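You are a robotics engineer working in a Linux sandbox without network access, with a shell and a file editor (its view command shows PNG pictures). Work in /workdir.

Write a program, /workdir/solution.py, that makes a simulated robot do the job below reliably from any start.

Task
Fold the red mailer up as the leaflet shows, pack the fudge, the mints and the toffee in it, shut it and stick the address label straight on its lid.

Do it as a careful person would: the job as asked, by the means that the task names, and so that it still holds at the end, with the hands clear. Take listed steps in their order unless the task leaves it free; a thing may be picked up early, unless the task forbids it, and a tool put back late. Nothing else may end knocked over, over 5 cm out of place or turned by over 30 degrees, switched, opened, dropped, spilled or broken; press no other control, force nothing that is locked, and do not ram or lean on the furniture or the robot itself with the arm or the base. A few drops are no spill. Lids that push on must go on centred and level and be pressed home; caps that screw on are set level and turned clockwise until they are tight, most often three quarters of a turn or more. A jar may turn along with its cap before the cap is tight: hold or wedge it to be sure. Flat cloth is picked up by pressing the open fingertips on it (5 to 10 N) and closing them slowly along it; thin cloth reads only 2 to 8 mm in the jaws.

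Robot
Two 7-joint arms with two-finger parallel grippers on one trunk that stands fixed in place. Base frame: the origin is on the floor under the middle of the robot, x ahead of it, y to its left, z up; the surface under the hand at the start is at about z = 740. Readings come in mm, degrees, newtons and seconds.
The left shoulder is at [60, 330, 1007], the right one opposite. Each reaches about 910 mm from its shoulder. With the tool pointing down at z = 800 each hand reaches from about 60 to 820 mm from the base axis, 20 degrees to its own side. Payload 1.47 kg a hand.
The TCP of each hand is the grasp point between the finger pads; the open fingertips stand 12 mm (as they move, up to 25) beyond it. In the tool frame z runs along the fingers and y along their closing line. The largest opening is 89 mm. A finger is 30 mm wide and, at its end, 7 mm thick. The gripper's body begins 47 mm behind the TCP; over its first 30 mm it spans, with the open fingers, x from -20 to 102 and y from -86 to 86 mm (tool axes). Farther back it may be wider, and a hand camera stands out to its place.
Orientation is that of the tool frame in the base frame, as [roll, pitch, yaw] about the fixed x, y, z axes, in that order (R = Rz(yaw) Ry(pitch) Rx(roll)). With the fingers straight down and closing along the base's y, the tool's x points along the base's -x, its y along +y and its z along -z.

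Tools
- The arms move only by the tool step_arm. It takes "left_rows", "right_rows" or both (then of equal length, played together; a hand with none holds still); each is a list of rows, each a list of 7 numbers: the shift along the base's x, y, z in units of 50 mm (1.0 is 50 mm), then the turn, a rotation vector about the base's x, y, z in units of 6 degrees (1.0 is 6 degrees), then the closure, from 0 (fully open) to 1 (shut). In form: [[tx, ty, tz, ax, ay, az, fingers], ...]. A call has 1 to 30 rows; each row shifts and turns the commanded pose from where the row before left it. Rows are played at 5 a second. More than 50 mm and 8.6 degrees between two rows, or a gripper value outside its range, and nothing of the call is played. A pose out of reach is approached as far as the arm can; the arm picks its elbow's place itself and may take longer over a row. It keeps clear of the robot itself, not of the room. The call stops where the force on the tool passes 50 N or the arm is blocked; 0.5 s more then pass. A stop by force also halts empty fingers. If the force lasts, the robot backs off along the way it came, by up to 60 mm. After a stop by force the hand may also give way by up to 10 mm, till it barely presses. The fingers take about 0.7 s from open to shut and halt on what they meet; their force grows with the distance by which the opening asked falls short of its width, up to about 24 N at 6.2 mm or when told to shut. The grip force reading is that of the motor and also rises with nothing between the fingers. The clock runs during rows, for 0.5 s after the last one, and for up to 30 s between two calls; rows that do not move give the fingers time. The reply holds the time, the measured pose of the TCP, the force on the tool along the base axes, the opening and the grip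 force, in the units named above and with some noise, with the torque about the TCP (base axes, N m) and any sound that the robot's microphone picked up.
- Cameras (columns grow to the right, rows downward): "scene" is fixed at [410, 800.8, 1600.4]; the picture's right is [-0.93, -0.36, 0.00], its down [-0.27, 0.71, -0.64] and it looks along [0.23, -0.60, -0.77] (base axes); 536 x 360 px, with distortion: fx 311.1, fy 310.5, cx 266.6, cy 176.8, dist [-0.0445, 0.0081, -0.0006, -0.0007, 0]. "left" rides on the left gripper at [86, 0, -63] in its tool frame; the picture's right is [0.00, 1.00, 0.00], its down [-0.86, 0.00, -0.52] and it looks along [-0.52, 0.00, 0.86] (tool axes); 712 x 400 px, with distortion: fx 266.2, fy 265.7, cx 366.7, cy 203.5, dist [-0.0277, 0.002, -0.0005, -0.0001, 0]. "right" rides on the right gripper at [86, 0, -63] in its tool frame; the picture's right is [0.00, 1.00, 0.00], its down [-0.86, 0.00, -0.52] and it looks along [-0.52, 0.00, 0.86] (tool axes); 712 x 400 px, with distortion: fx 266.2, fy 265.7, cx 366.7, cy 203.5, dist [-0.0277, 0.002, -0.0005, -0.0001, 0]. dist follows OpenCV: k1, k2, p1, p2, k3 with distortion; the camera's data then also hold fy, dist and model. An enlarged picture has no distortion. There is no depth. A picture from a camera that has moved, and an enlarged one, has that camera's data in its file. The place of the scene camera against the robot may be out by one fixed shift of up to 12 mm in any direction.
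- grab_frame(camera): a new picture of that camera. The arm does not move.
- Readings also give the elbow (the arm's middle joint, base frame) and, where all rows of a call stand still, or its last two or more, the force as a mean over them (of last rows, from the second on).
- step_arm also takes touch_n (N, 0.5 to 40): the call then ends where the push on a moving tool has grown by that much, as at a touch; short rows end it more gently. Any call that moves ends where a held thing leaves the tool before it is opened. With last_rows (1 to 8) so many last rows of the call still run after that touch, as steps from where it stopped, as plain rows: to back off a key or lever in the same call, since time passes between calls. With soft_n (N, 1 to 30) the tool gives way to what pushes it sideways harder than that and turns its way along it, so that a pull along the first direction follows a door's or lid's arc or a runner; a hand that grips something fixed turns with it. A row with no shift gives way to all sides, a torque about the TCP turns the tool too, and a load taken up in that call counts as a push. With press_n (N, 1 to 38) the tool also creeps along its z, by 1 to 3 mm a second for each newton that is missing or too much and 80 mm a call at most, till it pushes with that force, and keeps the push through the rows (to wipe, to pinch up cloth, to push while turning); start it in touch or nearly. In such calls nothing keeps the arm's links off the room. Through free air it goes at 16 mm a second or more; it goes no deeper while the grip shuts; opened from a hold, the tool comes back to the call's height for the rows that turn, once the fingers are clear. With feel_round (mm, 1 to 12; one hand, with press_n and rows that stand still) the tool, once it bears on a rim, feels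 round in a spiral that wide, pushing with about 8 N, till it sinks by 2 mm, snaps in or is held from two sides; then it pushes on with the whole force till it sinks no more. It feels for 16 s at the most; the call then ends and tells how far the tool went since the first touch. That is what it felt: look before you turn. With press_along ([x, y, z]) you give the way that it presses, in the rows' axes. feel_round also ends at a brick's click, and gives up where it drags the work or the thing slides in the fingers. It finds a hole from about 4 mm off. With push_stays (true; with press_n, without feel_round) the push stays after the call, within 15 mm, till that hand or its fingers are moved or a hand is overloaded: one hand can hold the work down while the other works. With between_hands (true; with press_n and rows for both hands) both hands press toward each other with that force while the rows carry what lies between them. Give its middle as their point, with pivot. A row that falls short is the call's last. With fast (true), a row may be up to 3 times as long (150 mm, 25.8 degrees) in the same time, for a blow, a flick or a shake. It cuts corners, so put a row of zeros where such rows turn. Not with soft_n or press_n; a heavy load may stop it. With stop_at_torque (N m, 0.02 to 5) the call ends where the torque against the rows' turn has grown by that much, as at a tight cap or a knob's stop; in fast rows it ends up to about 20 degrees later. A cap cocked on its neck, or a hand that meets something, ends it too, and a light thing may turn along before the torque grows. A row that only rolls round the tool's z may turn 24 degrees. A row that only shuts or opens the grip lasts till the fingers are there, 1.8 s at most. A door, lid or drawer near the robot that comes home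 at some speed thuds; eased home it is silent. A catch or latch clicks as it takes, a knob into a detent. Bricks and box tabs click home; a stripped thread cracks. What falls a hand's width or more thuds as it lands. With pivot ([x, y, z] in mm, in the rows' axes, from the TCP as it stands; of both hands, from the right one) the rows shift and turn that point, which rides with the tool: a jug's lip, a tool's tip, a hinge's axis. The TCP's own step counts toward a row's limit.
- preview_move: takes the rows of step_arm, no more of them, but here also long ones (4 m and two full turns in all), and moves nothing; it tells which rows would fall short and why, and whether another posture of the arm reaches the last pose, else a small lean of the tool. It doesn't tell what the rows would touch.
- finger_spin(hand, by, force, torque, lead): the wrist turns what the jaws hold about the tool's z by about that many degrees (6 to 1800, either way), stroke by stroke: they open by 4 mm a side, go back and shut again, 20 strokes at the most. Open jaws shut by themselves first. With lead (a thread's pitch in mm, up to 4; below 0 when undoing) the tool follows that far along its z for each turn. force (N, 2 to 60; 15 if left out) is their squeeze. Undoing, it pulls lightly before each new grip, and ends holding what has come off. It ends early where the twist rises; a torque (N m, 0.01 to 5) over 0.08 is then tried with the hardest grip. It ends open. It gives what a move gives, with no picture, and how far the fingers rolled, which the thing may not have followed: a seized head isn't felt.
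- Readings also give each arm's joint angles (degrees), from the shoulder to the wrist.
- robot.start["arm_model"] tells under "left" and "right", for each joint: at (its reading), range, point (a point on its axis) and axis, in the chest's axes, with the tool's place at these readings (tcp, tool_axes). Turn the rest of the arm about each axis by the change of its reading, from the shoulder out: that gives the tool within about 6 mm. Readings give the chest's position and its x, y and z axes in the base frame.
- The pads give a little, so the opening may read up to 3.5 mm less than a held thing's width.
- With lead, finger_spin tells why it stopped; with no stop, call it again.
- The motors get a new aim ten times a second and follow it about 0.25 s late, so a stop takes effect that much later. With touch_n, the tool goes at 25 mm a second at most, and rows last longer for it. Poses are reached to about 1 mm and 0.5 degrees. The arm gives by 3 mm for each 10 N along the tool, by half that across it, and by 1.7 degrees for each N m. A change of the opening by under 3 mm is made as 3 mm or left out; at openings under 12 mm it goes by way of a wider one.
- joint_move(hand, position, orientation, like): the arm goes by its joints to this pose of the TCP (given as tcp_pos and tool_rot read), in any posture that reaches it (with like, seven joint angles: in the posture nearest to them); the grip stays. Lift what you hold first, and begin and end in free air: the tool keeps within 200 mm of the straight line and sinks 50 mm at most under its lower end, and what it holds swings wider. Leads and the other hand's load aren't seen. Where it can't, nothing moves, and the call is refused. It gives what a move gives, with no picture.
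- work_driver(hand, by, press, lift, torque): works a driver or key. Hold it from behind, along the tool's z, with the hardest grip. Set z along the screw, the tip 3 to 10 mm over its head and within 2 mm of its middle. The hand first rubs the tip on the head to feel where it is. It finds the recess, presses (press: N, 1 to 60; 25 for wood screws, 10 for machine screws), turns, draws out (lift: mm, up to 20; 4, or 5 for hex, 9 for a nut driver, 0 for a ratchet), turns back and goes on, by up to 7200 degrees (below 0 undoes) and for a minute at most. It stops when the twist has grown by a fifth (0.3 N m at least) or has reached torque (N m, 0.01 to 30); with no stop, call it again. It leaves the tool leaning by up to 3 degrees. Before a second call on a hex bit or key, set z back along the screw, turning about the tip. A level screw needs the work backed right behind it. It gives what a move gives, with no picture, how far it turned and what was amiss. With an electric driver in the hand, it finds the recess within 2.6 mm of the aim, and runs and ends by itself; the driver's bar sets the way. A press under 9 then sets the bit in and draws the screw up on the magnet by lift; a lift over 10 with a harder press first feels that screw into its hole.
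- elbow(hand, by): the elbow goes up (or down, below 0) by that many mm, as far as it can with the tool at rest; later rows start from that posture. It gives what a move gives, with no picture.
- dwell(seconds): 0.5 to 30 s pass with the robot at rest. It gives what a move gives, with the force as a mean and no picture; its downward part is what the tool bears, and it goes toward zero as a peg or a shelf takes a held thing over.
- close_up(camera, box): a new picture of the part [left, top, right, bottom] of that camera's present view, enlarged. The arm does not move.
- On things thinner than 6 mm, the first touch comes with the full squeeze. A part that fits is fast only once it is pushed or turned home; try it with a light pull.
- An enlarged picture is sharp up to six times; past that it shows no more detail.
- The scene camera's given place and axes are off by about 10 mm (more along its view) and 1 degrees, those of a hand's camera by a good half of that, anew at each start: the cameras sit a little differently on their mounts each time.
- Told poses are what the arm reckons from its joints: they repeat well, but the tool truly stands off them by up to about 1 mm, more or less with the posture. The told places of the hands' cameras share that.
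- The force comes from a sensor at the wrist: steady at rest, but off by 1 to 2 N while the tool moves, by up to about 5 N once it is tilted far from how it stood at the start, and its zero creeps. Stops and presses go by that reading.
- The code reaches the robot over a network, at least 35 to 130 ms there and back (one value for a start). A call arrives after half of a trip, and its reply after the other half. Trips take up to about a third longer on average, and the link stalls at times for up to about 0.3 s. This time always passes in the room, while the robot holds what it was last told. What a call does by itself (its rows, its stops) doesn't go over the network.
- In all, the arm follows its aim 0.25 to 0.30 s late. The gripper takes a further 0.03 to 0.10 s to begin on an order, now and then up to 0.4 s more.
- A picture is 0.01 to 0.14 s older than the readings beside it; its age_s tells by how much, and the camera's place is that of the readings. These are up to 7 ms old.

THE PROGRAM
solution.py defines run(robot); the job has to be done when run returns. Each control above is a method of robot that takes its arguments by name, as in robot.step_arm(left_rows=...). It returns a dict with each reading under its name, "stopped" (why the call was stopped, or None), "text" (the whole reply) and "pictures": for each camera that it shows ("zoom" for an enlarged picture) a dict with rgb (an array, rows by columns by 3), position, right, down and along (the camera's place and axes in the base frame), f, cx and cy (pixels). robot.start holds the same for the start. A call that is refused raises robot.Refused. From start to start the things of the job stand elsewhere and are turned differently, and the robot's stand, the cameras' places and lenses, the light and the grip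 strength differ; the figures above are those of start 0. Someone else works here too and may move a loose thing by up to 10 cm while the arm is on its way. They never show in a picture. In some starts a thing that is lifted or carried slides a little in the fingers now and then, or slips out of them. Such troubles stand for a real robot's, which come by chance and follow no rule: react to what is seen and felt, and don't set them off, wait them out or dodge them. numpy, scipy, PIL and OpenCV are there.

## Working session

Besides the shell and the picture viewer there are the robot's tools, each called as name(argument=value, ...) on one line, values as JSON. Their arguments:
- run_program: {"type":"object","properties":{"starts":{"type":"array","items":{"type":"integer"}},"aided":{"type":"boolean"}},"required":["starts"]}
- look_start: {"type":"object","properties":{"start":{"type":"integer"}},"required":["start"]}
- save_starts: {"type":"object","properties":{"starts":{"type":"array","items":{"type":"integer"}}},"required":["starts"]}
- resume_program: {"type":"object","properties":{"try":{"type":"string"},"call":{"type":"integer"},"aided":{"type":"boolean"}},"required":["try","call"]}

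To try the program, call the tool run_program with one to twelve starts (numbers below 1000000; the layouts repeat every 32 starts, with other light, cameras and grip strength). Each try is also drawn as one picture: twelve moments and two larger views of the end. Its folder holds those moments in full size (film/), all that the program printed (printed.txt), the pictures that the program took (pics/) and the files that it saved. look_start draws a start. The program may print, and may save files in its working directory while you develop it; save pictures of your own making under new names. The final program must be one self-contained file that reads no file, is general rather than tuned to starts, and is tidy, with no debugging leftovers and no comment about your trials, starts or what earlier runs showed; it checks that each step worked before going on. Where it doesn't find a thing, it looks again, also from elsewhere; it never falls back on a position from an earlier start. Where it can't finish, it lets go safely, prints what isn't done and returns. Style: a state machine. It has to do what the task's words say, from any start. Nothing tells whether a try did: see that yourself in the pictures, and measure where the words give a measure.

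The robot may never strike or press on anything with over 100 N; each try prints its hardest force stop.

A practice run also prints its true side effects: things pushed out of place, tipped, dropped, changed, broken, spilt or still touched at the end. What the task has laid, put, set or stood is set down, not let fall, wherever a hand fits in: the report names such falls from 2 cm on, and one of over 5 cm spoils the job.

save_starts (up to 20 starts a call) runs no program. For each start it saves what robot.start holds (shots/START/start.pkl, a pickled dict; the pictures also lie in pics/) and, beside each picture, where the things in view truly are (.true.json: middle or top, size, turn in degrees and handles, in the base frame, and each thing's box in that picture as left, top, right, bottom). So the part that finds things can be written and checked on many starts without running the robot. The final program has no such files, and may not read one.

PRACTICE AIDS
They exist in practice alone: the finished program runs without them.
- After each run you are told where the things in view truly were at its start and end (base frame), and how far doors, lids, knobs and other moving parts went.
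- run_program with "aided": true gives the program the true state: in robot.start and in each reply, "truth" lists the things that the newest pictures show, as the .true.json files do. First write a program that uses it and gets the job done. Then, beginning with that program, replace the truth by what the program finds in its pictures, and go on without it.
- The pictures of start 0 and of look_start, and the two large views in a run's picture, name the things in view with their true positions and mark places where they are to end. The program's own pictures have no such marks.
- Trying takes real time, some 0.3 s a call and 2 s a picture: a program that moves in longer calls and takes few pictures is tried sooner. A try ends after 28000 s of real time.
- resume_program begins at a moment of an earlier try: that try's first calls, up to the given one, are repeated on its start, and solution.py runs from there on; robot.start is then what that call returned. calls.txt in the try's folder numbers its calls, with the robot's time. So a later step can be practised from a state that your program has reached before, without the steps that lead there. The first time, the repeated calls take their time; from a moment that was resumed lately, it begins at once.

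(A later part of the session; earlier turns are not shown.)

```bash
cd /workdir && cat src/d_sight.py src/e_paths.py
```

```text
# ------------------------------------------------------------------ sight

# Ranges of hue, saturation and value.
COLOURS = {
    "red": ((-15, 13), (0.38, 1), (0.15, 1)),
    "fudge": ((14, 33), (0.3, 1), (0.15, 0.97)),
    "toffee": ((35, 58), (0.5, 1), (0.35, 1)),
    "mints": ((152, 200), (0.22, 1), (0.2, 1)),
    "table": ((66, 140), (0.11, 0.55), (0.1, 1)),
    "white": ((-90, 270), (0, 0.17), (0.45, 1)),
    "dark": ((-90, 270), (0, 0.4), (0, 0.33)),
    "sunlit": ((57, 140), (0.05, 0.55), (0.9, 1)),
}
REDNESS, WHITENESS = (1, -1, 0), (0, 0, 1)
TABLE_COLOUR = np.array([0.85, 1, 0.75])


class View:
    """A picture of a hand's camera.

    `mount` corrects the camera's told place (mm) and axes (degrees), and `gains` its colour cast.
    """

    def __init__(self, picture, mount, gains=(1, 1, 1)):
        self.picture, self.mount = picture, mount
        self.rgb = np.dstack([np.interp(np.asarray(picture["rgb"])[..., k], [0, 215, 255],
                                        [0, 215 * gain, 255 * max(1, gain)]).clip(0, 255)
                              for k, gain in enumerate(gains)]).astype(np.float32)
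        self.hsv = cv2.cvtColor(cv2.GaussianBlur(self.rgb, (3, 3), 0.6) / 255, cv2.COLOR_RGB2HSV)
        self.hsv[..., 0] = (self.hsv[..., 0] + 90) % 360 - 90
        self.told = np.array([picture[axis] for axis in ("right", "down", "along")], float).T

    def position(self):
        return np.asarray(self.picture["position"], float) + self.told @ self.mount[:3]

    def project(self, points):
        picture = self.picture
        rays = (points - self.position()) @ (self.told @ turn(*self.mount[3:]))
        x, y = np.clip(np.moveaxis(rays[..., :2] / np.maximum(rays[..., 2:], 1), -1, 0), -2.2, 2.2)
        k1, k2, p1, p2, k3 = picture.get("dist", np.zeros(5))
        r2 = x * x + y * y
        scale = 1 + r2 * (k1 + r2 * (k2 + r2 * k3))
        return np.stack([picture["cx"] + picture["f"] * (x * scale + 2 * p1 * x * y + p2 * (r2 + 2 * x * x)),
                         picture["cy"] + picture.get("fy", picture["f"])
                         * (y * scale + p1 * (r2 + 2 * y * y) + 2 * p2 * x * y)], -1)

    def mask(self, colour):
        low, high = np.array(COLOURS[colour], float).T
        return cv2.inRange(self.hsv, low, high * 1.001).astype(np.float32) / 255

    def rims(self, faces):
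        """The rim of each face in the picture, on the side of the card that the camera sees."""
        position = self.position()
        rims = [face.rim + face.skin * np.sign(face.skin @ (position - face.rim[0])) for face in faces]
        return np.split(self.project(np.vstack(rims)), np.cumsum([len(rim) for rim in rims])[:-1])

    def silhouette(self, rims):
        image = np.zeros(self.rgb.shape[:2], np.uint8)
        for rim in rims:
            cv2.fillPoly(image, [np.int32(rim * 16)], 1, shift=4)
        return image

    def edges(self, faces, colour, tint, reach):
        """Points of the shape's silhouette, their outward normals and the picture's edge next to each."""
        rims = self.rims(faces)
        inside, pixels = self.silhouette(rims).astype(np.float32), np.vstack(rims)
        tangents = np.vstack([np.roll(rim, -1, 0) - np.roll(rim, 1, 0) for rim in rims])
        normals = tangents[:, ::-1] * [1, -1] / np.maximum(np.linalg.norm(tangents, axis=1), 1e-6)[:, None]
        sides = sample(inside, pixels[:, None] + normals[:, None] * np.array([-3, -1.5, 1.5, 3])[:, None], np.nan)
        outward = sides @ [1, 1, -1, -1]
        chosen = np.flatnonzero(np.abs(outward) > 1.6)
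        if not len(chosen):
            return chosen, normals[:0], pixels[:0], np.zeros(0, bool)
        pixels, normals = pixels[chosen], normals[chosen] * np.sign(outward[chosen])[:, None]
        steps = np.arange(-reach - 2, reach + 2.1, 0.5)
        lines = pixels[:, None] + normals[:, None] * steps[:, None]
        level = sample(self.rgb @ np.float32(tint), lines, np.nan)
        within = sample(self.mask(colour), lines)
        drop = np.nan_to_num(level[:, 2:-6] + level[:, 3:-5] - level[:, 5:-3] - level[:, 6:-2])
        steps = steps[4:-4]
        best = (drop * (within[:, :-8] - within[:, 8:] > 0.5) / (1 + (steps / reach) ** 2)).argmax(1)
        near = np.maximum(drop, 0) ** 2 * (np.abs(steps - steps[best, None]) < 1.1)
        found = (drop[np.arange(len(best)), best] > 25) & (best > 0) & (best < len(steps) - 1)
        return chosen, normals, pixels + normals * (near @ steps / (near.sum(1) + 1e-9))[:, None], found


def sample(image, pixels, beyond=0.0):
    return cv2.remap(image, pixels.astype(np.float32), None, cv2.INTER_LINEAR, borderValue=beyond)


def fit_edges(views, faces_of, state, spreads, colour="red", tint=REDNESS, reaches=(10, 6, 4, 3, 3)):
    """Adjust the named values of a state, each known to about its spread, till the shape's silhouette lies on
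    the edges in the views. Also tells how much of the silhouette was met, and how well each value is known."""
    names, spread = list(spreads), np.array(list(spreads.values()), float)
    start = np.array([state[name] for name in names], float)
    values = start.copy()

    def misses(trial):
        faces = faces_of({**state, **dict(zip(names, trial))})
        return np.concatenate([((np.vstack(view.rims(faces))[chosen] - edge) * normals).sum(1)[found]
                               for view, (chosen, normals, edge, found) in zip(views, edges)])

    for reach in reaches:
        edges = [view.edges(faces_of({**state, **dict(zip(names, values))}), colour, tint, reach) for view in views]
        miss = misses(values)
        slopes = np.array([misses(values + 0.05 * unit) - miss for unit in np.eye(len(names))]).T / 0.05
        change = np.zeros(len(names))
        for _ in range(5):
            weighted = slopes.T / (1 + ((miss + slopes @ change) / (0.25 * reach)) ** 2)
            normal = weighted @ slopes + np.diag(4 / spread ** 2)
            change = -np.linalg.solve(normal, weighted @ miss + 4 * (values - start) / spread ** 2)
        values += change
    met = np.sum(np.abs(misses(values)) < 1.5) / max(30, sum(len(edge[0]) for edge in edges))
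    doubt = dict(zip(names, 2 * np.sqrt(np.diag(np.linalg.inv(normal)))))
    return {**state, **dict(zip(names, values))}, met, doubt


class Match:
    """Tells how well a shape covers what has its colour in some views while it leaves the table free."""

    def __init__(self, views, faces_of, colour, against=("table",), otherwise=0.15):
        self.views, self.faces_of = views, faces_of
        self.weights = [(1 + otherwise) * view.mask(colour) - otherwise
                        - (1 - otherwise) * sum(view.mask(other) for other in against) for view in views]

    def __call__(self, state):
        faces = self.faces_of(state)
        return sum(cv2.sumElems(cv2.multiply(weight, view.silhouette(view.rims(faces)), dtype=cv2.CV_32F))[0]
                   for view, weight in zip(self.views, self.weights))

    def share(self, state):
        """The score for each pixel of the shape that is in view, 1 at best."""
        faces = self.faces_of(state)
        return self(state) / max(150, sum(int(view.silhouette(view.rims(faces)).sum()) for view in self.views))

    def climb(self, state, steps, halvings=3, gain=0):
        """Step the named values up and down, ever more finely, as long as the score grows by the gain."""
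        best = self(state)
        for scale in 0.5 ** np.arange(halvings + 1):
            for _ in range(12):
                before = best
                for name, step in steps.items():
                    for trial in ({**state, name: state[name] + sign * step * scale} for sign in (1, -1)):
                        score = self(trial)
                        if score > best + gain * scale:
                            state, best = trial, score
                            break
                if best == before:
                    break
        return state


CELL = 4.0
GRID = np.stack(np.meshgrid(np.arange(180, 1080, CELL), np.arange(-720, 720, CELL), indexing="ij"), -1)


def from_above(views, colours, height=0.0):
    """For each view, a map of where it shows these colours at this height; NaN where it doesn't see."""
    points = np.dstack([GRID, np.full(GRID.shape[:2], TABLE + height)])
    return np.array([sample(sum(view.mask(colour) for colour in colours), view.project(points), np.nan)
                     for view in views])


def colour_gains(view):
    """The gains that give the table its usual colour in this camera's pictures."""
    points = np.dstack([GRID, np.full(GRID.shape[:2], TABLE)])[(GRID[:, 0, 0] > 420) & (GRID[:, 0, 0] < 850)]
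    colours = sample(view.rgb, view.project(points)).reshape(-1, 3)
    colours = colours[(colours.min(1) > 25) & (colours.max(1) < 235) & (colours[:, 0] < 1.2 * colours[:, 1])]
    if len(colours) < 500:
        return np.ones(3)
    return np.clip(TABLE_COLOUR / np.median(colours / colours[:, 1:2], 0), 0.7, 1.5)


def agreed(maps):
    """The share of the views of each cell that show the colour there."""
    return np.nansum(maps, 0) / np.maximum(1, np.isfinite(maps).sum(0))


def blobs(mask):
    """The points of each patch of a map, the largest first."""
    count, labels = cv2.connectedComponents(cv2.morphologyEx(np.uint8(mask), cv2.MORPH_OPEN, np.ones((2, 2))))
    return sorted((GRID[labels == k] for k in range(1, count)), key=len, reverse=True)


def find_blank(views):
    """The flat mailer, from the largest red patch on the table."""
    patches = blobs(agreed(from_above(views, ["red"], CARD)) > 0.45)
    if not patches or len(patches[0]) * CELL ** 2 < 50000:
        return None
    match, flat = Match(views, mailer_faces, "red"), dict.fromkeys(CREASES, 0.0)

    def turned(yaw):
        x, y, _ = Frame(*patches[0].mean(0), yaw).world([0, -62, 0])
        return {**flat, "x": x, "y": y, "yaw": yaw}

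    return match.climb(max(map(turned, range(-180, 180, 10)), key=match), {"x": 12, "y": 12, "yaw": 4}, 2)


def fit_mailer(views, state, choices):
    """The mailer near where it was, and how much of its outline the views bear out.

    Each of the choices lists the settings that some creases may have by now.
    """
    match = Match(views, mailer_faces, "red", otherwise=0.7)
    for step in (16, 4):
        for settings in choices:
            likely = sorted(({**state, **setting} for setting in settings), key=match)[-3:]
            state = max((match.climb(trial, dict.fromkeys(settings[0], 8), 1, 60) for trial in likely), key=match)
        state = match.climb(state, {"x": step, "y": step, "yaw": step / 2.5}, 2)
    changed = [crease for settings in choices for crease in settings[0]]
    spreads = {"x": 8, "y": 8, "yaw": 4, **{crease: 6 if crease in changed else 3 for crease in CREASES}}
    return fit_edges(views, mailer_faces, state, spreads)[:2]


def calibrate(views, mounts, blank):
    """Find how the cameras truly sit on the hands, from views of the flat mailer from several sides."""
    names = [(hand, k) for hand in HANDS for k in range(6)]

    def faces_of(state):
        for hand, k in names:
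            mounts[hand][k] = state[hand, k]
        return mailer_faces(state)

    state = {**blank, **{(hand, k): mounts[hand][k] for hand, k in names}}
    spreads = {"x": 20, "y": 20, "yaw": 5, **{(hand, k): 8 if k < 3 else 1 for hand, k in names}}
    state, met, _ = fit_edges(views, faces_of, state, spreads, reaches=(16, 12, 8, 5, 3, 3, 2))
    faces_of(state)
    return {name: state[name] for name in blank}, met


def find_table_edge(views):
    """The table's near edge as x = a + b y, from views that look back over it."""
    top = agreed(from_above(views, ["table", "sunlit", "red"])).clip(0, 1)
    columns = np.abs(GRID[0, :, 1]) < 330
    rise = np.maximum(0, top[3:] + top[2:-1] - top[1:-2] - top[:-3])[:100, columns]
    xs, ys = GRID[1:101, 0, 0] + CELL / 2, GRID[0, columns, 1]
    lines = np.stack(np.meshgrid(np.arange(xs[0], xs[-1]), np.arange(-0.15, 0.15, 0.004)), -1).reshape(-1, 2)
    rows = (lines[:, :1] + lines[:, 1:] * ys - xs[0]) / CELL
    cells = np.dstack([np.broadcast_to(np.arange(len(ys)), rows.shape), rows])
    scores = sample(rise.astype(np.float32), cells).mean(1)
    return lines[scores.argmax()] if scores.max() > 0.4 else None


def on_table(edge):
    depth = GRID[..., 0] - edge[0] - edge[1] * GRID[..., 1]
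    return (depth > 5) & (depth < 640) & (np.abs(GRID[..., 1]) < 600)


def near(state, reach):
    return np.hypot(GRID[..., 0] - state["x"], GRID[..., 1] - state["y"]) < reach


def find_sweet(views, name, where):
    """A sweet, from the patches of its colour in the given part of the table; None if it isn't there."""
    match = Match(views, lambda state: block_faces(state, SWEETS[name]), name)
    shown = agreed(from_above(views, [name], SWEETS[name][2] - 4))
    found = []
    for patch in blobs((shown > 0.3) & where)[:3]:
        if len(patch) * CELL ** 2 > 600:
            guesses = [dict(zip("xy", patch.mean(0)), yaw=yaw) for yaw in range(0, 180, 20)]
            state = match.climb(max(guesses, key=match), {"x": 6, "y": 6, "yaw": 8})
            if match.share(state) > 0.2 and where[near(state, 12)].mean() > 0.7:
                found.append(state)
    return max(found, key=match, default=None)


def fit_label(views, guess):
    """The label near the guess, with its v pointing away from the robot; None if it isn't there."""
    match = Match(views, label_faces, "white", against=("table", "dark", "red"))
    match.weights = [cv2.morphologyEx(weight, cv2.MORPH_CLOSE, np.ones((5, 5))) for weight in match.weights]
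    state = max(({**guess, "yaw": guess["yaw"] + yaw} for yaw in range(0, 180, 20)), key=match)
    state = match.climb(state, {"x": 8, "y": 8, "yaw": 8}, 2)
    state, met, _ = fit_edges(views, label_faces, state, {"x": 8, "y": 8, "yaw": 8, "z": 2}, "white", WHITENESS,
                              (5, 3, 3))
    state["yaw"] = wrap(state["yaw"] + 90, 180) - 90
    return state if met > 0.35 and match.share(state) > 0.5 else None


def find_label(views, where):
    """The label, which lies on a dark stand."""
    white = agreed(from_above(views, ["white"], LABEL_HEIGHT))
    dark = agreed(from_above(views, ["dark"], 20)) * where
    score = (cv2.blur(white, (15, 15)) - cv2.blur(white, (41, 41))) * np.minimum(0.15, cv2.blur(dark, (31, 31)))
    x, y = GRID.reshape(-1, 2)[(score * where).argmax()]
    return fit_label(views, {"x": x, "y": y, "z": LABEL_HEIGHT, "yaw": -90})


def find_easel(views, blank, where):
    """The corners of the largest patch, other than the mailer, in which hardly a view shows the table."""
    free = np.uint8(agreed(from_above(views, ["table", "sunlit", "mints", "toffee"])) > 0.3)
    for face in mailer_faces(blank):
        cv2.fillPoly(free, [np.int32((face.rim[:, 1::-1] - GRID[0, 0, ::-1]) / CELL + 0.5)], 1)
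    patches = blobs(cv2.morphologyEx(np.uint8(where & (free == 0)), cv2.MORPH_OPEN, np.ones((9, 9))))
    if not patches or len(patches[0]) * CELL ** 2 < 20000:
        return None
    return cv2.convexHull(np.float32(patches[0]))[:, 0]
# ------------------------------------------------------------------ hand paths, in the mailer's frame

SURVEY = [at(230, 380, 340, tool(-90, 0, -10), OPEN), at(230, 450, 320, tool(180), OPEN),
          at(200, 520, 300, tool(90), OPEN)]
SEARCH = [at(330, 600, 330, tool(-90, 0, -25), OPEN), at(380, 430, 340, tool(90), OPEN)]
REST = at(280, 400, 320, tool(0), OPEN)
WATCH = at(190, 0, 210, tool(0, 20), OPEN)
WATCH_HIGH = at(210, 0, 290, tool(0, 25), OPEN)
OVERHANG = -70.0
DRAGGER = at(90, 0, 10, tool(0, 8))
FINGER = np.array([[i * x, j * y, z] for x, y, z in [(15, 6.5, 0), (15, 6.5, -25), (9, 13, -8.5), (9, 13, -25)]
                   for i in (1, -1) for j in (1, -1)])


def against(point, normal, axes):
    """Shut fingers that just touch the card whose middle plane has this point and outward normal."""
    normal = np.array(normal, float)
    return Pose(point + normal * (CARD / 2 - (FINGER @ axes.T @ normal).min()), axes, 0.0)


def seesaw(edge, tilt):
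    """Open fingers astride the table's edge; tilting them down on the overhang lifts the lid."""
    return swung(at(40, edge + 7, 0, tool(180), OPEN), np.array([0, edge - 8, 0]), turn(x=tilt))


LIFTER = tool(90, 45)
UNDER_LID = [at(150, 215, 170, LIFTER), at(120, 222, 108, LIFTER), at(70, 222, 62, LIFTER)]
LID_ARC = [at(70, v, z, LIFTER) for v, z in
           ((196, 114), (156, 142), (108, 157), (68, 160), (34, 155), (8, 148), (-17, 138))]
BESIDE_LID = at(175, 196, 114, LIFTER)
ON_SIDE_PANEL = [at(190, 0, 70, tool(-90, 25)), at(190, 0, 10, tool(-90, 25))]
ON_FLOOR = [at(u, v, z, tool(-90, 15, -10)) for u, v, z in ((60, -15, 90), (45, -5, 20), (45, 21, 11))]


def on_wall(end, angle, radius):
    """The point of the outer face of the front (end -1) or back (end 1) wall, folded by this angle."""
    return np.array([0, end * (59 + radius * cosd(angle) + 1.4 * sind(angle)),
                     1.4 + radius * sind(angle) - 1.4 * cosd(angle)])


def overfold(end, angle, radius=50):
    """Fingertips on a wall that is folded past upright; beyond 160 degrees they go straight down."""
    u, behind, camera = (40, 13.5, 90) if end > 0 else (45, 5, 0)
    tip = on_wall(end, min(angle, 160), radius) + [u, end * behind, 1 - 0.85 * max(0, angle - 160)]
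    return Pose(tip, tool(camera), 0.0)


def overfold_angle(end, tip):
    """How far a wall is folded when the fingertips on it are here."""
    return 180 - math.degrees(math.atan2(tip[2] - 3.9, 59 - end * tip[1] + (13.5 if end > 0 else 5)))


BACK_WALL_DOWN = LID_ARC + [at(40, 47, 46, tool(90))]
BACK_WALL_FREE = [overfold(1, angle, 54) for angle in (150, 135, 120, 105)] + [
    at(u, v, z, tool(90)) for u, v, z in ((60, 110, 60), (120, 125, 130), (200, 110, 150))]


def on_front(angle, radius, past, squeeze):
    """Shut fingers that reach `past` beyond a point of the front wall; they straighten as the wall rises."""
    lean, camera = ramp(angle, [65, 100], [25, 0]), ramp(angle, [70, 120], [90, 0])
    along, ahead = np.array([0, -sind(lean), cosd(lean)]), np.array([0, cosd(lean), sind(lean)])
    thickness = 15 * sind(camera) + 6.5 * cosd(camera)
    return Pose(on_wall(-1, angle, radius) + [45, 0, 0] - past * along - (thickness - squeeze) * ahead,
                tool(camera, 0, -lean), 0.0)


TO_FRONT = [shifted(on_front(0, 58, 15, -10), 30, -15, 100), on_front(0, 58, 15, -10)]
SCOOP = [on_front(angle, 58, 15, ramp(angle, [0, 4, 25, 45], [4, 7, 7, 4]))
         for angle in (0, 4, 8, 12, 20, 30, 40, 50, 60)]
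FRONT_WALL_UP = [on_front(angle, ramp(angle, [65, 110], [43, 50]), 0, 0) for angle in range(70, 131, 10)]
FRONT_WALL_FREE = [overfold(-1, angle) for angle in (150, 135, 120, 105, 90)] + [
    at(45, -90, 60, tool(0)), at(90, -90, 120, tool(0))]
ASTRIDE_FRONT = [at(80, -63, 110, tool(0, 20), 36), at(50, -61, 21, tool(0, 20), 36)]
GRIP_FRONT = at(50, -59, 20, tool(0, 20))


def on_ear(end, angle):
    """Shut fingers behind the front (end -1) or back (end 1) ear, folded by this angle."""
    if end > 0:
        axes = tool(-90, ramp(angle, [40, 90, 130, 170], [52, 32, 16, 8]),
                    ramp(angle, [60, 100, 170], [-10, -15, -23]))
        radius, z = ramp(angle, [0, 60, 120], [42, 36, 34]), ramp(angle, [40, 110], [13, 15])
    else:
        axes, radius, z = tool(-90, ramp(angle, [60, 130], [20, 10])), 36, 12
    c, s = cosd(angle), sind(angle)
    return against([99.8 + radius * c, end * (60 - radius * s), z], [s, end * c, 0], axes)


def ear_fold(end):
    """The way to an ear, its fold far past square so that it stays square, and the way off it."""
    first, last = on_ear(end, -55 if end > 0 else -62), on_ear(end, 80)
    approach = [shifted(first, 45, 5, 110), shifted(first, 20, 5, 15)] if end > 0 else [shifted(first, 20, 0, 75)]
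    return (approach + [first], [on_ear(end, angle) for angle in (*range(-30, 170, 15), 176)],
            [on_ear(end, angle) for angle in (160, 140, 120, 100, 80)]
            + [shifted(last, 25, 0, 10), shifted(last, 45, -30 if end > 0 else 0, 85)])


def wing_fold():
    """The same for a wing of the upright lid."""
    def on_wing(angle):
        return shifted(on_ear(1, angle), -8.3, -1, 105)

    first, last = on_wing(-35), on_wing(75)
    return ([shifted(first, 45, 5, 20), first],
            [on_wing(angle) for angle in (*range(-20, 170, 15), 176)],
            [on_wing(angle) for angle in (160, 140, 120, 100, 75)] + [shifted(last, 25), shifted(last, 60, -20, 20)])


BEHIND_LID = [at(u, v, z, tool(-90, 45)) for u, v, z in ((190, 120, 135), (85, 120, 115), (85, 63, 115))]


def under_side(angle):
    """Shut fingers under the far end of a side panel that is raised by this angle."""
    c, s = cosd(angle), sind(angle)
    below = ramp(angle, [45, 90], [9, 12])
    return at(103.2 + 106 * c + below * s, -15, 1.4 + 106 * s - below * c, tool(-90, ramp(angle, [45, 90], [45, 8])))


def roll(inner, z, outer=None, lean=6):
    """Open fingers astride a side wall, with their faces at these u."""
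    outer = outer or inner + 62
    return at((inner + outer) / 2, lean - 18, z, tool(-90, 0, -lean), outer - inner)


def side_again(outer):
    """A side wall that has sprung back half curled is taken between the jaws and stood up again."""
    astride = at(84, -12, 50, tool(-90, 10, -6), 52)
    way = [swung(astride, np.array([103.2, 0, 1.4]), turn(y=lean)) for lean in np.linspace(min(45, 90 - outer), 0, 5)]
    return [shifted(way[0], *(-55 * way[0].axes[:, 2]))] + way


TO_SIDE = [shifted(under_side(10), 50, 0, 50), shifted(under_side(10), 35, 0, -1)]
UNDER_SIDE = [shifted(under_side(10), z=-1), under_side(15), under_side(25)]
SIDE_UP = [under_side(angle) for angle in (35, 45, 55, 65, 75, 85, 90)] + [roll(112, 106)]
SIDE_OVER = [roll(u, z) for u, z in ((100, 105), (85, 101), (72, 92), (62, 80), (57, 66), (56, 50))]
SIDE_IN = [roll(inner, z, outer, 10) for inner, z, outer in (
    (61, 38, 116), (67, 29, 113), (74, 22, 111), (83, 15, 109), (92, 10, 107.5), (99.8, 10, 99.8))]
PALM_ON_SIDE = at(99.8, 22, 33, tool(-90, 0, -40), 13)
OFF_SIDE = [shifted(PALM_ON_SIDE, gap=26), shifted(PALM_ON_SIDE, 0, -42, 47, 26),
            at(110, -40, 130, tool(-90, 0, -10), 26)]

PACKER = tool(-90, 0, -10)
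BESIDE_BOX = at(220, -25, 100, PACKER)
ABOVE_SWEETS = 15.0
OVER_BOX = at(0, -10, 120, PACKER, 70)
SPREAD = [at(0, 3, ABOVE_SWEETS + z, PACKER, gap) for z, gap in (
    (70, 0), (15, 0), (0.5, 0), (0.5, 14), (0.5, 30), (0.5, 45), (0.5, 58), (0.5, 50))]
ASTRIDE_FLAP = [at(35, 59, 255, tool(0, 20), 50), at(10, 59, 183, tool(0, 20), 50)]
BACKSTOP = [at(u, v, z, tool(90, 42, 25), 50) for u, v, z in ((190, 100, 120), (50, 100, 45), (10, 79, 36))]


def flap_crease(lid):
    return np.array([0, 59 - 114.3 * sind(lid), 59.7 + 114.3 * cosd(lid)])


def kink(lid, flap, down=2):
    """The pinched flap, turned about its crease."""
    rotation = turn(x=lid + flap)
    return Pose(flap_crease(lid) + rotation @ [10, 0, 9] - [0, 0, down], rotation @ tool(0, 20), 0.0)


def on_flap(flap):
    """Shut fingers on the edge of the upright lid's flap."""
    return Pose(flap_crease(0) + turn(x=flap) @ [0, CARD / 2, 51.4] + [0, 4.4, -0.9], tool(90, 10), 0.0)


def astride_corner(lid, flap, lean=0.0, gap=44):
    """Open fingers over the flap's crease: one bends the flap in while the other pushes the lid down."""
    radius = (gap * cosd(lid - lean) - CARD / 2 * (1 - cosd(flap))) / sind(flap)
    front = flap_crease(lid) + turn(x=lid + flap) @ [0, CARD / 2, radius]
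    return Pose(front + turn(x=lean) @ [0, gap / 2, 0], tool(0, 0, -lean), gap)


def tuck(lid):
    """From this angle of the lid on, the flap is led down behind the front wall."""
    return [astride_corner(*setting) for setting in (
        (15, 92, 0), (30, 100, 4), (45, 110, 8), (55, 118, 12), (63, 118, 12), (70, 110, 12), (79, 101, 12))
        if setting[0] > min(lid, 50)] + [at(0, -55, 74, tool(0), 60)]


KINK = [kink(-3, 12), kink(-6, 24), kink(-6, 36), kink(0, 18, 0)]
FLAP_DOWN = [shifted(on_flap(10), z=20)] + [on_flap(flap) for flap in (10, 20, 30, 45, 60, 75, 85)]
FLAP_HELD = [shifted(astride_corner(3, 82), v=-15, gap=0), astride_corner(3, 82)]
ON_LID = at(0, -55, 52, tool(0), 60)
LID_TOP, LABEL_SPOT = 59.5, 20.0
OVER_LABEL = at(0, -10, 190, tool(-90, 0, -20), OPEN)
SMOOTHER = tool(90, 25, 10)
# The jaws always slope by 45 degrees; the wrist may swing aside about their closing line to spare the elbow.
LABEL_TAKERS = [tool(camera, 0, -45) @ turn(y=swing) for swing in (0, 20, -15, 35, 50) for camera in (180, 0)]


def label_pick(axes):
    """In the label's frame: the open jaws go round its free end and shut so that it bends at its first fold."""
    fold = np.array([0, -15.3, LABEL_HEIGHT])
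    pinch = fold + 15 * np.array([0, -cosd(45), sind(45)])
    return [at(0, -75, 130, axes, 26), at(0, -65, LABEL_HEIGHT + 0.5, axes, 26),
            at(0, -33, LABEL_HEIGHT + 0.5, axes, 26), Pose(pinch, axes, 0.0)]


def label_lay(axes, side):
    """The hanging label meets the lid with its far end and is laid down towards the front."""
    return [at(LABEL_SPOT * side, v, LID_TOP + z, axes) for v, z in
            ((-7, 90), (-7, 64), (-13, 52), (-22, 38), (-29, 24), (-33, 14))]
```

```bash
cd /workdir && cat src/f_plan.py; sed -n 1,330p src/g_job.py
```

```text
# ------------------------------------------------------------------ room on the table

def hand_points(gap):
    """Points on the outside of fingers, gripper, camera and wrist, in the tool's axes from the fingertips."""
    half, reach, gaps = gap / 2, finger_reach(gap), [0, 30, 60, OPEN]
    knuckle = np.array([13, half + 15, -44])
    elbow = np.array([13, ramp(gap, gaps, [54, 67, 80, 89]), ramp(gap, gaps, [-43, -50, -60, -72]) - reach])
    both = [(15, half, 0), (15, half + 7, 0), (9, half + 13, -10), *np.linspace(knuckle, elbow, 6),
            (31, 52, -75), (31, 52, -140)] + [(x, y, z) for x, y in ((48, 20), (20, 48)) for z in (-190, -250, -310)]
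    one = [(-60, 21, -105), (-60, 21, -150), (75, 20, -90), (100, 20, -88), (116, 20, -118)]
    points = np.array(both + [(-x, y, z) for x, y, z in both] + one, float)
    return np.vstack([points, points * [1, -1, 1]])


def swept(poses):
    """Points on the hand all along its way."""
    return np.vstack([pose.tip + hand_points(pose.gap) @ pose.axes.T for pose in densely(poses, 20, 10)])


class Obstacle:
    """A thing with a convex footprint, which may lean away from the robot."""

    def __init__(self, corners, height, lean=0.0):
        self.corners, self.height, self.lean = cv2.convexHull(np.float32(corners))[:, 0], height, lean
        sides = np.roll(self.corners, -1, 0) - self.corners
        self.normals = sides[:, ::-1] * [1, -1] / np.linalg.norm(sides, axis=1)[:, None]

    def distances(self, points):
        z = points[..., 2] - TABLE
        flat = points[..., :2] - self.lean * z[..., None] * [1, 0]
        return np.maximum((flat @ self.normals.T - (self.corners * self.normals).sum(1)).max(-1), z - self.height)


def block(state, size):
    return Obstacle(block_faces(state, size)[0].rim[:, :2], size[2])


def room(points, obstacles):
    """How far the points keep from the obstacles."""
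    return min((float(obstacle.distances(points).min()) for obstacle in obstacles), default=999.0)


def pinch(clearance, enough=25):
    """A cost that grows as the clearance gets scarce."""
    return max(0.0, enough - clearance) ** 2


def square(x, y):
    return Frame(x, y, -90)


def part_way(a, b, share):
    return Frame(a.x + (b.x - a.x) * share, a.y + (b.y - a.y) * share, a.yaw + wrap(b.yaw - a.yaw) * share)


def frames_along(route, step=15, twist=4):
    frames = [route[0]]
    for a, b in zip(route, route[1:]):
        shift, angle = a.offset(b)
        count = math.ceil(max(shift / step, angle / twist))
        frames += [part_way(a, b, k / count) for k in range(1, count + 1)]
    return frames


def mailer_swept(state, route):
    """Points on the mailer all along its way over the table."""
    rim = frame_of(state).local(np.vstack([face.rim[::3] for face in mailer_faces(state)]))
    return np.vstack([frame.world(rim) for frame in frames_along(route)])


def joined(*ways):
    return [pose for way in ways for pose in way]


# What one hand sweeps at the table's edge, and what either hand sweeps later on, in the mailer's frame.
LID_WORK = swept([WATCH] + UNDER_LID + LID_ARC[:1] + [BESIDE_LID] + BACK_WALL_DOWN + BACK_WALL_FREE)
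BOX_WORK = np.vstack([swept([WATCH] + way) for way in (
    joined(*ear_fold(1), *ear_fold(-1), BEHIND_LID), TO_SIDE + UNDER_SIDE + SIDE_UP, joined(*wing_fold()))])


def work_points(frame, points, hands=HANDS):
    return np.vstack([frame.world(points * [SIDE[hand], 1, 1]) for hand in hands])


def work_places(edge, fixed):
    """Where the walls are raised, with the front wall over the table's edge, and where the rest is done."""
    flat = np.vstack([face.rim[::2] for face in mailer_faces({"x": 0, "y": 0, "yaw": 0})]) - [0, 0, TABLE]
    lateral = np.arange(-110, 111, 10.0)

    def first_cost(frame):
        lid = max(room(work_points(frame, LID_WORK, [hand]), fixed) for hand in HANDS)
        return pinch(room(frame.world(flat), fixed)) + pinch(lid) + (frame.y / 8) ** 2

    first = min((square(edge[0] + edge[1] * y - OVERHANG, y) for y in lateral), key=first_cost)

    def second_cost(frame):
        cramped = pinch(frame.x - abs(frame.y), 415) / 16 + (frame.y / 10) ** 2 + pinch(frame.x - first.x, 12) / 2
        return pinch(room(work_points(frame, BOX_WORK), fixed)) + cramped + frame.offset(first)[0] / 10

    depths = np.arange(first.x, max(first.x + 13, 480), 12)
    return first, min((square(x, y) for x in depths for y in lateral), key=second_cost)


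def drag_route(state, goal, edge, fixed, loose):
    """Shift, turn, shift: the way of the mailer that keeps best off the other things and on the table."""
    start = frame_of(state)
    angle = start.offset(goal)[1]
    routes = [[start, goal]] * (angle <= 45) + [
        [start, Frame(*(spot - Frame(0, 0, start.yaw).world([0, 40, 0]))[:2], start.yaw),
         Frame(*(spot - Frame(0, 0, goal.yaw).world([0, 40, 0]))[:2], goal.yaw), goal]
        for spot in [start.world([0, 40, 0])] + [np.array([edge[0] + x, y, 0]) for x in range(120, 281, 40)
                                                 for y in range(-160, 161, 40)]]

    def cost(route):
        points = mailer_swept(state, route)
        nearest = min(frame.world([(0, -10, 0), (0, 55, 0)])[:, 0].min() for frame in frames_along(route))
        return (3 * pinch(room(points, fixed)) + sum(60 * (room(points, [thing]) < 8) for thing in loose)
                + pinch(nearest - edge[0], 55) + pinch(points[:, 0].min(), 170)
                + sum(a.offset(b)[0] for a, b in zip(route, route[1:])) / 5)

    return min(routes, key=cost)


def stretch(state):
    """How far a thing lies from the nearer shoulder."""
    return math.hypot(state["x"] - 60, abs(state["y"]) - 330)


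def slide_way(state, goal):
    """Shut fingers on top of a sweet take it along."""
    axes = tool(math.copysign(90, state["y"]), -ramp(stretch(state), [600, 830], [0, 35]))
    return [Pose(np.array([spot["x"], spot["y"], TABLE + z]), axes, 0.0)
            for spot, z in ((state, 110), (state, 22), (goal, 22), (goal, 110))]


def grasps(state, size):
    """The ways to take a sweet by its narrow sides, from either end."""
    return [Frame(state["x"], state["y"], state["yaw"] + quarter).place(
        [at(0, 0, z, PACKER, size[1] + 22) for z in (120, 30, 5.5)]) for quarter in (-90, 90)]


def parking_place(state, size, busy, others, tall, edge):
    """The nearest place to slide a sweet to where it is clear of the busy points and can be gripped."""
    busy, rim = busy[busy[:, 2] < TABLE + size[2] + 20], outline([(size[0] / 2, -size[1] / 2), size[:2] / 2])
    rim = frame_of(state).world(np.c_[rim, np.zeros(len(rim))])
    least = min(5, room(rim, others + tall))

    def cost(goal):
        shift = np.array([goal["x"] - state["x"], goal["y"] - state["y"], 0])
        path = np.vstack([rim + shift * t for t in np.linspace(0, 1, 8)])
        return (3 * pinch(room(path, others + tall), least) + pinch(room(busy, [block(goal, size)]), 18)
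                + pinch(max(room(swept(way), others + tall) for way in grasps(goal, size)), 15)
                + pinch(room(swept(slide_way(state, goal)), tall), 10) + np.linalg.norm(shift) / 10
                + pinch(goal["x"] - edge[0], 50) + pinch(530 - abs(goal["y"]), 0) + pinch(620 - stretch(goal), 0))

    return min(({**state, "x": state["x"] + far * cosd(way), "y": state["y"] + far * sind(way)}
                for far in (25, 50, 80, 110, 150, 200, 250) for way in range(0, 360, 30)), key=cost)


# ------------------------------------------------------------------ the job

def either(crease, low, high):
    """The settings that a crease may have."""
    return [{crease: float(angle)} for angle in range(low, high + 1, 10)]


def wall_settings(wall):
    """The same for the front or back wall, whose ears splay out when it is folded far over."""
    return [{**setting, **{f"{hand} {wall} ear": ear for hand in HANDS}}
            for setting in either(wall, 0, 110) for ear in (0.0, -20.0, -40.0)]


class Cell:
    """What is known about the things on the table, and the looks and small moves that all steps share."""

    def __init__(self, robot):
        self.robot, self.hands = robot, Hands(robot)
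        self.mounts, self.gains = {hand: np.zeros(6) for hand in HANDS}, {}
        self.box = self.edge = self.easel = self.label = None
        self.sweets, self.packed, self.unsure = {}, [], []

    # ---- what is where

    @property
    def frame(self):
        return frame_of(self.box)

    def of(self, hand, poses):
        """Poses of the mailer's frame for this hand."""
        return self.frame.place(poses, SIDE[hand])

    def edge_v(self):
        """Where the table's edge runs in the mailer's frame."""
        return self.edge[0] + self.edge[1] * self.box["y"] - self.box["x"]

    def within(self, state):
        """Where a thing lies in the mailer's frame."""
        return self.frame.local(frame_of(state).origin)[:2]

    def inside(self, state):
        return (np.abs(self.within(state)) < [85, 40]).all()

    def fixed(self):
        return ([Obstacle(self.easel, 275, 0.25)] if self.easel is not None else []) + (
            [block(self.label, STAND)] if self.label else [])

    def loose(self, but=None):
        return [block(state, SWEETS[name]) for name, state in self.sweets.items() if name not in self.packed + [but]]

    def panels(self):
        return [Obstacle(np.vstack([face.rim + 2 * face.skin, face.rim - 2 * face.skin])[:, :2],
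                         face.rim[:, 2].max() - TABLE) for face in mailer_faces(self.box)]

    def open_table(self):
        where = on_table(self.edge)
        if self.easel is not None:
            where &= Obstacle(self.easel, 275).distances(np.dstack([GRID, np.zeros(GRID.shape[:2])])) > 10
        return where

    # ---- looking

    def view(self, hand):
        picture = self.robot.grab_frame(camera=hand)["pictures"][hand]
        if hand not in self.gains:
            self.gains[hand] = colour_gains(View(picture, self.mounts[hand]))
        return View(picture, self.mounts[hand], self.gains[hand])

    def look(self, poses, high=130):
        self.hands.bring({hand: [pose] for hand, pose in poses.items()}, high)
        return [self.view(hand) for hand in poses]

    def look_round(self, poses):
        return [view for pose in poses
                for view in self.look({hand: ROOM.place(pose, SIDE[hand]) for hand in HANDS}, 290)]

    def watch(self, hands=HANDS, glance=()):
        """Look at the mailer again: it may have been moved, and the creases that were worked on have changed."""
        glances = [self.view(hand) for hand in glance]
        for pose in (WATCH, WATCH_HIGH, None):
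            if pose:
                middle = square(*self.frame.world([0, 40, 0])[:2] - [40, 0])
                views = self.look({hand: middle.place(pose, SIDE[hand]) for hand in hands})
            elif hands == HANDS:
                views = self.look_round(SURVEY[1:])
            box, met = fit_mailer(views + glances * (pose is WATCH), self.box, self.unsure)
            if met > 0.45:
                moved, self.box = self.frame.offset(frame_of(box))[0], box
                if moved < 60 or not pose:
                    self.unsure = []
                    return views
        raise Trouble("the mailer isn't where it was")

    def find_things(self, views):
        where = self.open_table()
        for name in SWEETS:
            found = name not in self.packed and find_sweet(views, name, where)
            if found:
                self.sweets[name] = found
        self.label = find_label(views, where) or self.label
        return self.label and len(self.sweets) == len(SWEETS)

    def hover(self, find, state, plan):
        """Look at a thing from where its plan starts, till it is found to lie where the plan expects it."""
        for _ in range(4):
            hand, poses = plan(state)
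            self.hands.bring({hand: poses}, self.clear_height(hand, poses[0]))
            seen = find([self.view(hand)], near(state, 170) & self.open_table())
            if not seen:
                seen = find(self.look_round(SURVEY + SEARCH), self.open_table())
                if not seen:
                    break
            elif math.hypot(seen["x"] - state["x"], seen["y"] - state["y"]) < 25:
                return seen, hand
            state = seen
        raise Trouble("a thing isn't to be found")

    # ---- choosing

    def rating(self, hand, poses, obstacles):
        return min(self.hands.ease(hand, poses), room(swept(poses), obstacles))

    def clear_height(self, hand, goal):
        """How high the hand has to go on its way to this pose."""
        obstacles = self.panels() + self.fixed()
        return next((high for high in (130, 170, 220)
                     if room(swept(over(self.hands.aim[hand], goal, high)[:2]), obstacles) > 20), 270)

    def worker(self, work, support=None):
        """The hand that has more room for this work while the other one gives that support."""
        def rated(hand):
            ratings = [self.rating(hand, self.of(hand, work), self.fixed())]
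            if support:
                ratings.append(self.rating(OTHER[hand], self.of(OTHER[hand], support), self.fixed()))
            return sorted(ratings)

        return max((RIGHT, LEFT), key=rated)

    # ---- small moves

    def follow(self, hand, poses, **options):
        return self.hands.move({hand: self.of(hand, poses)}, **options)

    def start(self, hand, poses, then=(), high=130):
        """Go to the first of the poses and on through the others, in a posture that also suits what follows."""
        self.hands.bring({hand: self.of(hand, [*poses, *then])}, high)
        if poses[1:]:
            self.follow(hand, poses[1:])

    def lift(self, hand, height=60):
        self.hands.move({hand: self.hands.by(hand, z=height)})

    def drag(self, ways, force):
        """Press the fingertips on what lies under them and take it along; then make up for the arms' give."""
        hands = self.hands
        hands.move({hand: hands.by(hand, z=-12) for hand in ways}, step=4, touch_n=2)
        pressing = {"press_n": force, "press_along": [0, 0, -1]}
        hands.move({hand: hands.aim[hand] for hand in ways}, wait=5, **pressing)

        def level(hand, pose):
            return shifted(pose, z=hands.aim[hand].tip[2] - pose.tip[2])

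        hands.move({hand: [level(hand, pose) for pose in way] for hand, way in ways.items()},
                   step=12, twist=3, wait=1, **pressing)
        lags = {hand: np.clip(way[-1].tip - hands.measured(hand).tip, -6, 6)[:2] for hand, way in ways.items()}
        hands.move({hand: level(hand, shifted(way[-1], *lags[hand])) for hand, way in ways.items()}, wait=1, **pressing)
        hands.move({hand: hands.by(hand, z=60) for hand in ways})

    def overfold(self, hand, end, first, target):
        """Fold a wall down by steps till it is so far over that it will spring back to upright."""
        angle = first
        for _ in range(9):
            self.follow(hand, [overfold(end, angle)], step=4, wait=1)
            reached = overfold_angle(end, self.frame.local(self.hands.measured(hand).tip))
            force = self.hands.force(hand)[2]
            if reached > target - 1 or force > 39:
                return
            angle += min(12, 1.3 * (target - reached), 0.9 * (44 - force))

    def grip(self, hand, astride, shut, high):
        """Take hold of an upright panel."""
        self.start(hand, astride[:1], astride, high)
        if self.follow(hand, astride[1:], touch_n=9):
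            raise Trouble("a finger has landed on the card")
        self.follow(hand, [shut], step=1, wait=3)
        if not 1 < self.hands.gap(hand) < 9:
            raise Trouble("the fingers haven't got the card")

    def fold(self, hand, approach, fold, leave):
        self.start(hand, approach, fold + leave)
        self.follow(hand, fold, step=12, wait=2)
        self.follow(hand, leave, step=20)

    def sweet_finder(self, name):
        return lambda views, where: find_sweet(views, name, where)

    def slide_aside(self, name, busy):
        """Slide a sweet to where it is out of the way and can be gripped."""
        size = SWEETS[name]

        def way(state):
            goal = parking_place(state, size, busy, self.loose(name) + self.panels(), self.fixed(), self.edge)
            return slide_way(state, goal), goal

        def plan(state):
            poses = way(state)[0]
            return (LEFT if state["y"] > self.box["y"] else RIGHT), [shifted(poses[0], gap=OPEN)] + poses

        state, hand = self.hover(self.sweet_finder(name), self.sweets[name], plan)
        self.sweets[name] = state
        if self.inside(state):
            return
        poses, goal = way(state)
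        self.hands.move({hand: [poses[0], shifted(poses[1], z=40)]})
        self.hands.move({hand: shifted(poses[1], z=4)}, step=5, touch_n=4)
        self.drag({hand: poses[2:3]}, 4)
        self.hands.move({hand: shifted(poses[3], gap=OPEN)}, wait=1)
        self.sweets[name] = find_sweet([self.view(hand)], name, near(goal, 260) & self.open_table()) or goal

    def retreat(self):
        """Set down a sweet or let go of the card, and draw both hands back along their fingers."""
        hands = self.hands
        for hand in HANDS:
            hands.resync(hand)
            if hands.aim[hand].gap < 1 < hands.gap(hand):
                if hands.gap(hand) > 15:
                    hands.move({hand: hands.by(hand, z=TABLE + 3 - hands.aim[hand].tip[2])}, step=5, touch_n=4)
                hands.jaws(hand, min(OPEN, max(26, hands.gap(hand) + 8)))
            if hands.aim[hand].tip[2] < TABLE + 200:
                hands.move({hand: hands.by(hand, *(-70 * hands.aim[hand].axes[:, 2]))}, step=20, exact=False)


class Job(Cell):
    """A state machine. `decide` checks what has been achieved and names the step that is due."""

    def __init__(self, robot):
        super().__init__(robot)
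        self.places, self.labelled = None, False
        self.done, self.visits = set(), Counter()

    def run(self):
        state = self.decide
        while state:
            try:
                state = state()
            except (Trouble, self.robot.Refused, ValueError, cv2.error) as trouble:
                print(f"{state.__name__}: {trouble}")
                self.visits["trouble"] += 1
                state = self.recover if self.visits["trouble"] < 16 else None
        self.finish()

    def goals(self):
        """What is to be done, in its order: the words for it, whether it holds, and the step towards it."""
        def folded(part, least):
            return all(self.box[crease] > least for crease in CREASES if crease.endswith(part))

        return (("find the things", lambda: self.places, self.survey),
                ("raise the back wall", lambda: folded("back", 76), self.raise_back),
                ("raise the front wall", lambda: folded("front", 76), self.raise_front),
                ("fold the ears", lambda: folded("ear", 40), self.fold_ears),
                ("fold the side walls", lambda: folded("outer", 80), self.fold_side),
                ("pack the sweets", lambda: len(self.packed) == len(SWEETS), self.pack),
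                ("fold the wings", lambda: folded("wing", 70), self.fold_wing),
                ("shut the lid", lambda: folded("lid", 85), self.shut_lid),
                ("stick on the label", lambda: self.labelled, self.stick_label))

    def decide(self):
        for goal, holds, step in self.goals():
            if goal not in self.done and not holds():
                self.visits[goal] += 1
                return step if self.visits[goal] <= 12 else None
            self.done.add(goal)
        return None

    def check(self):
        self.watch()
        return self.decide

    def recover(self):
        self.retreat()
        return self.check if self.places else self.decide

    def finish(self):
        try:
            self.retreat()
            self.hands.bring({hand: [ROOM.place(REST, SIDE[hand])] for hand in HANDS}, 270)
        except (Trouble, self.robot.Refused) as trouble:
            print(f"finish: {trouble}")
        left = [goal for goal, _, _ in self.goals() if goal not in self.done]
        print("Not done: " + ", ".join(left) if left else "The mailer is packed, shut and labelled.")

    # ---- getting ready

    def survey(self):
        views = self.look_round(SURVEY)
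        if find_blank(views) is None:
            views += self.look_round(SEARCH)
        blank = find_blank(views)
        if blank is None:
            raise Trouble("no flat mailer is to be seen")
        self.box, met = calibrate(views, self.mounts, blank)
        self.edge = find_table_edge(views[4:])
        if met < 0.4 or self.edge is None:
            raise Trouble("the mailer or the table's edge can't be made out")
        self.easel = find_easel(views, self.box, on_table(self.edge))
        if not self.find_things(views) and not self.find_things(views + self.look_round(SEARCH)):
            raise Trouble("a sweet or the label isn't to be seen")
        self.places = work_places(self.edge, self.fixed())
        return self.decide

    def in_place(self):
        shift, angle = self.frame.offset(self.places[0])
        return shift < 14 and angle < 2.5 and -6 < self.edge_v() - OVERHANG < 4

    def clear_table(self):
        """Slide the sweets out of the way of the blank and of the hands."""
        first, second = self.places
        route = drag_route(self.box, first, self.edge, self.fixed(), self.loose())
        busy = np.vstack([mailer_swept(self.box, route + [second]), work_points(second, BOX_WORK)])
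        for name in sorted(self.sweets, key=lambda name: -abs(self.sweets[name]["y"])):
            if self.visits[name] < 2 and room(busy, [block(self.sweets[name], SWEETS[name])]) < 5:
                self.visits[name] += 1
                self.slide_aside(name, busy)
                return self.clear_table
        return self.place_blank

    def place_blank(self):
        """Two fingertips drag the blank square to the table's edge, with its front wall overhanging.

        They slip a little, so they aim beyond the goal when a short drag has not sufficed.
```

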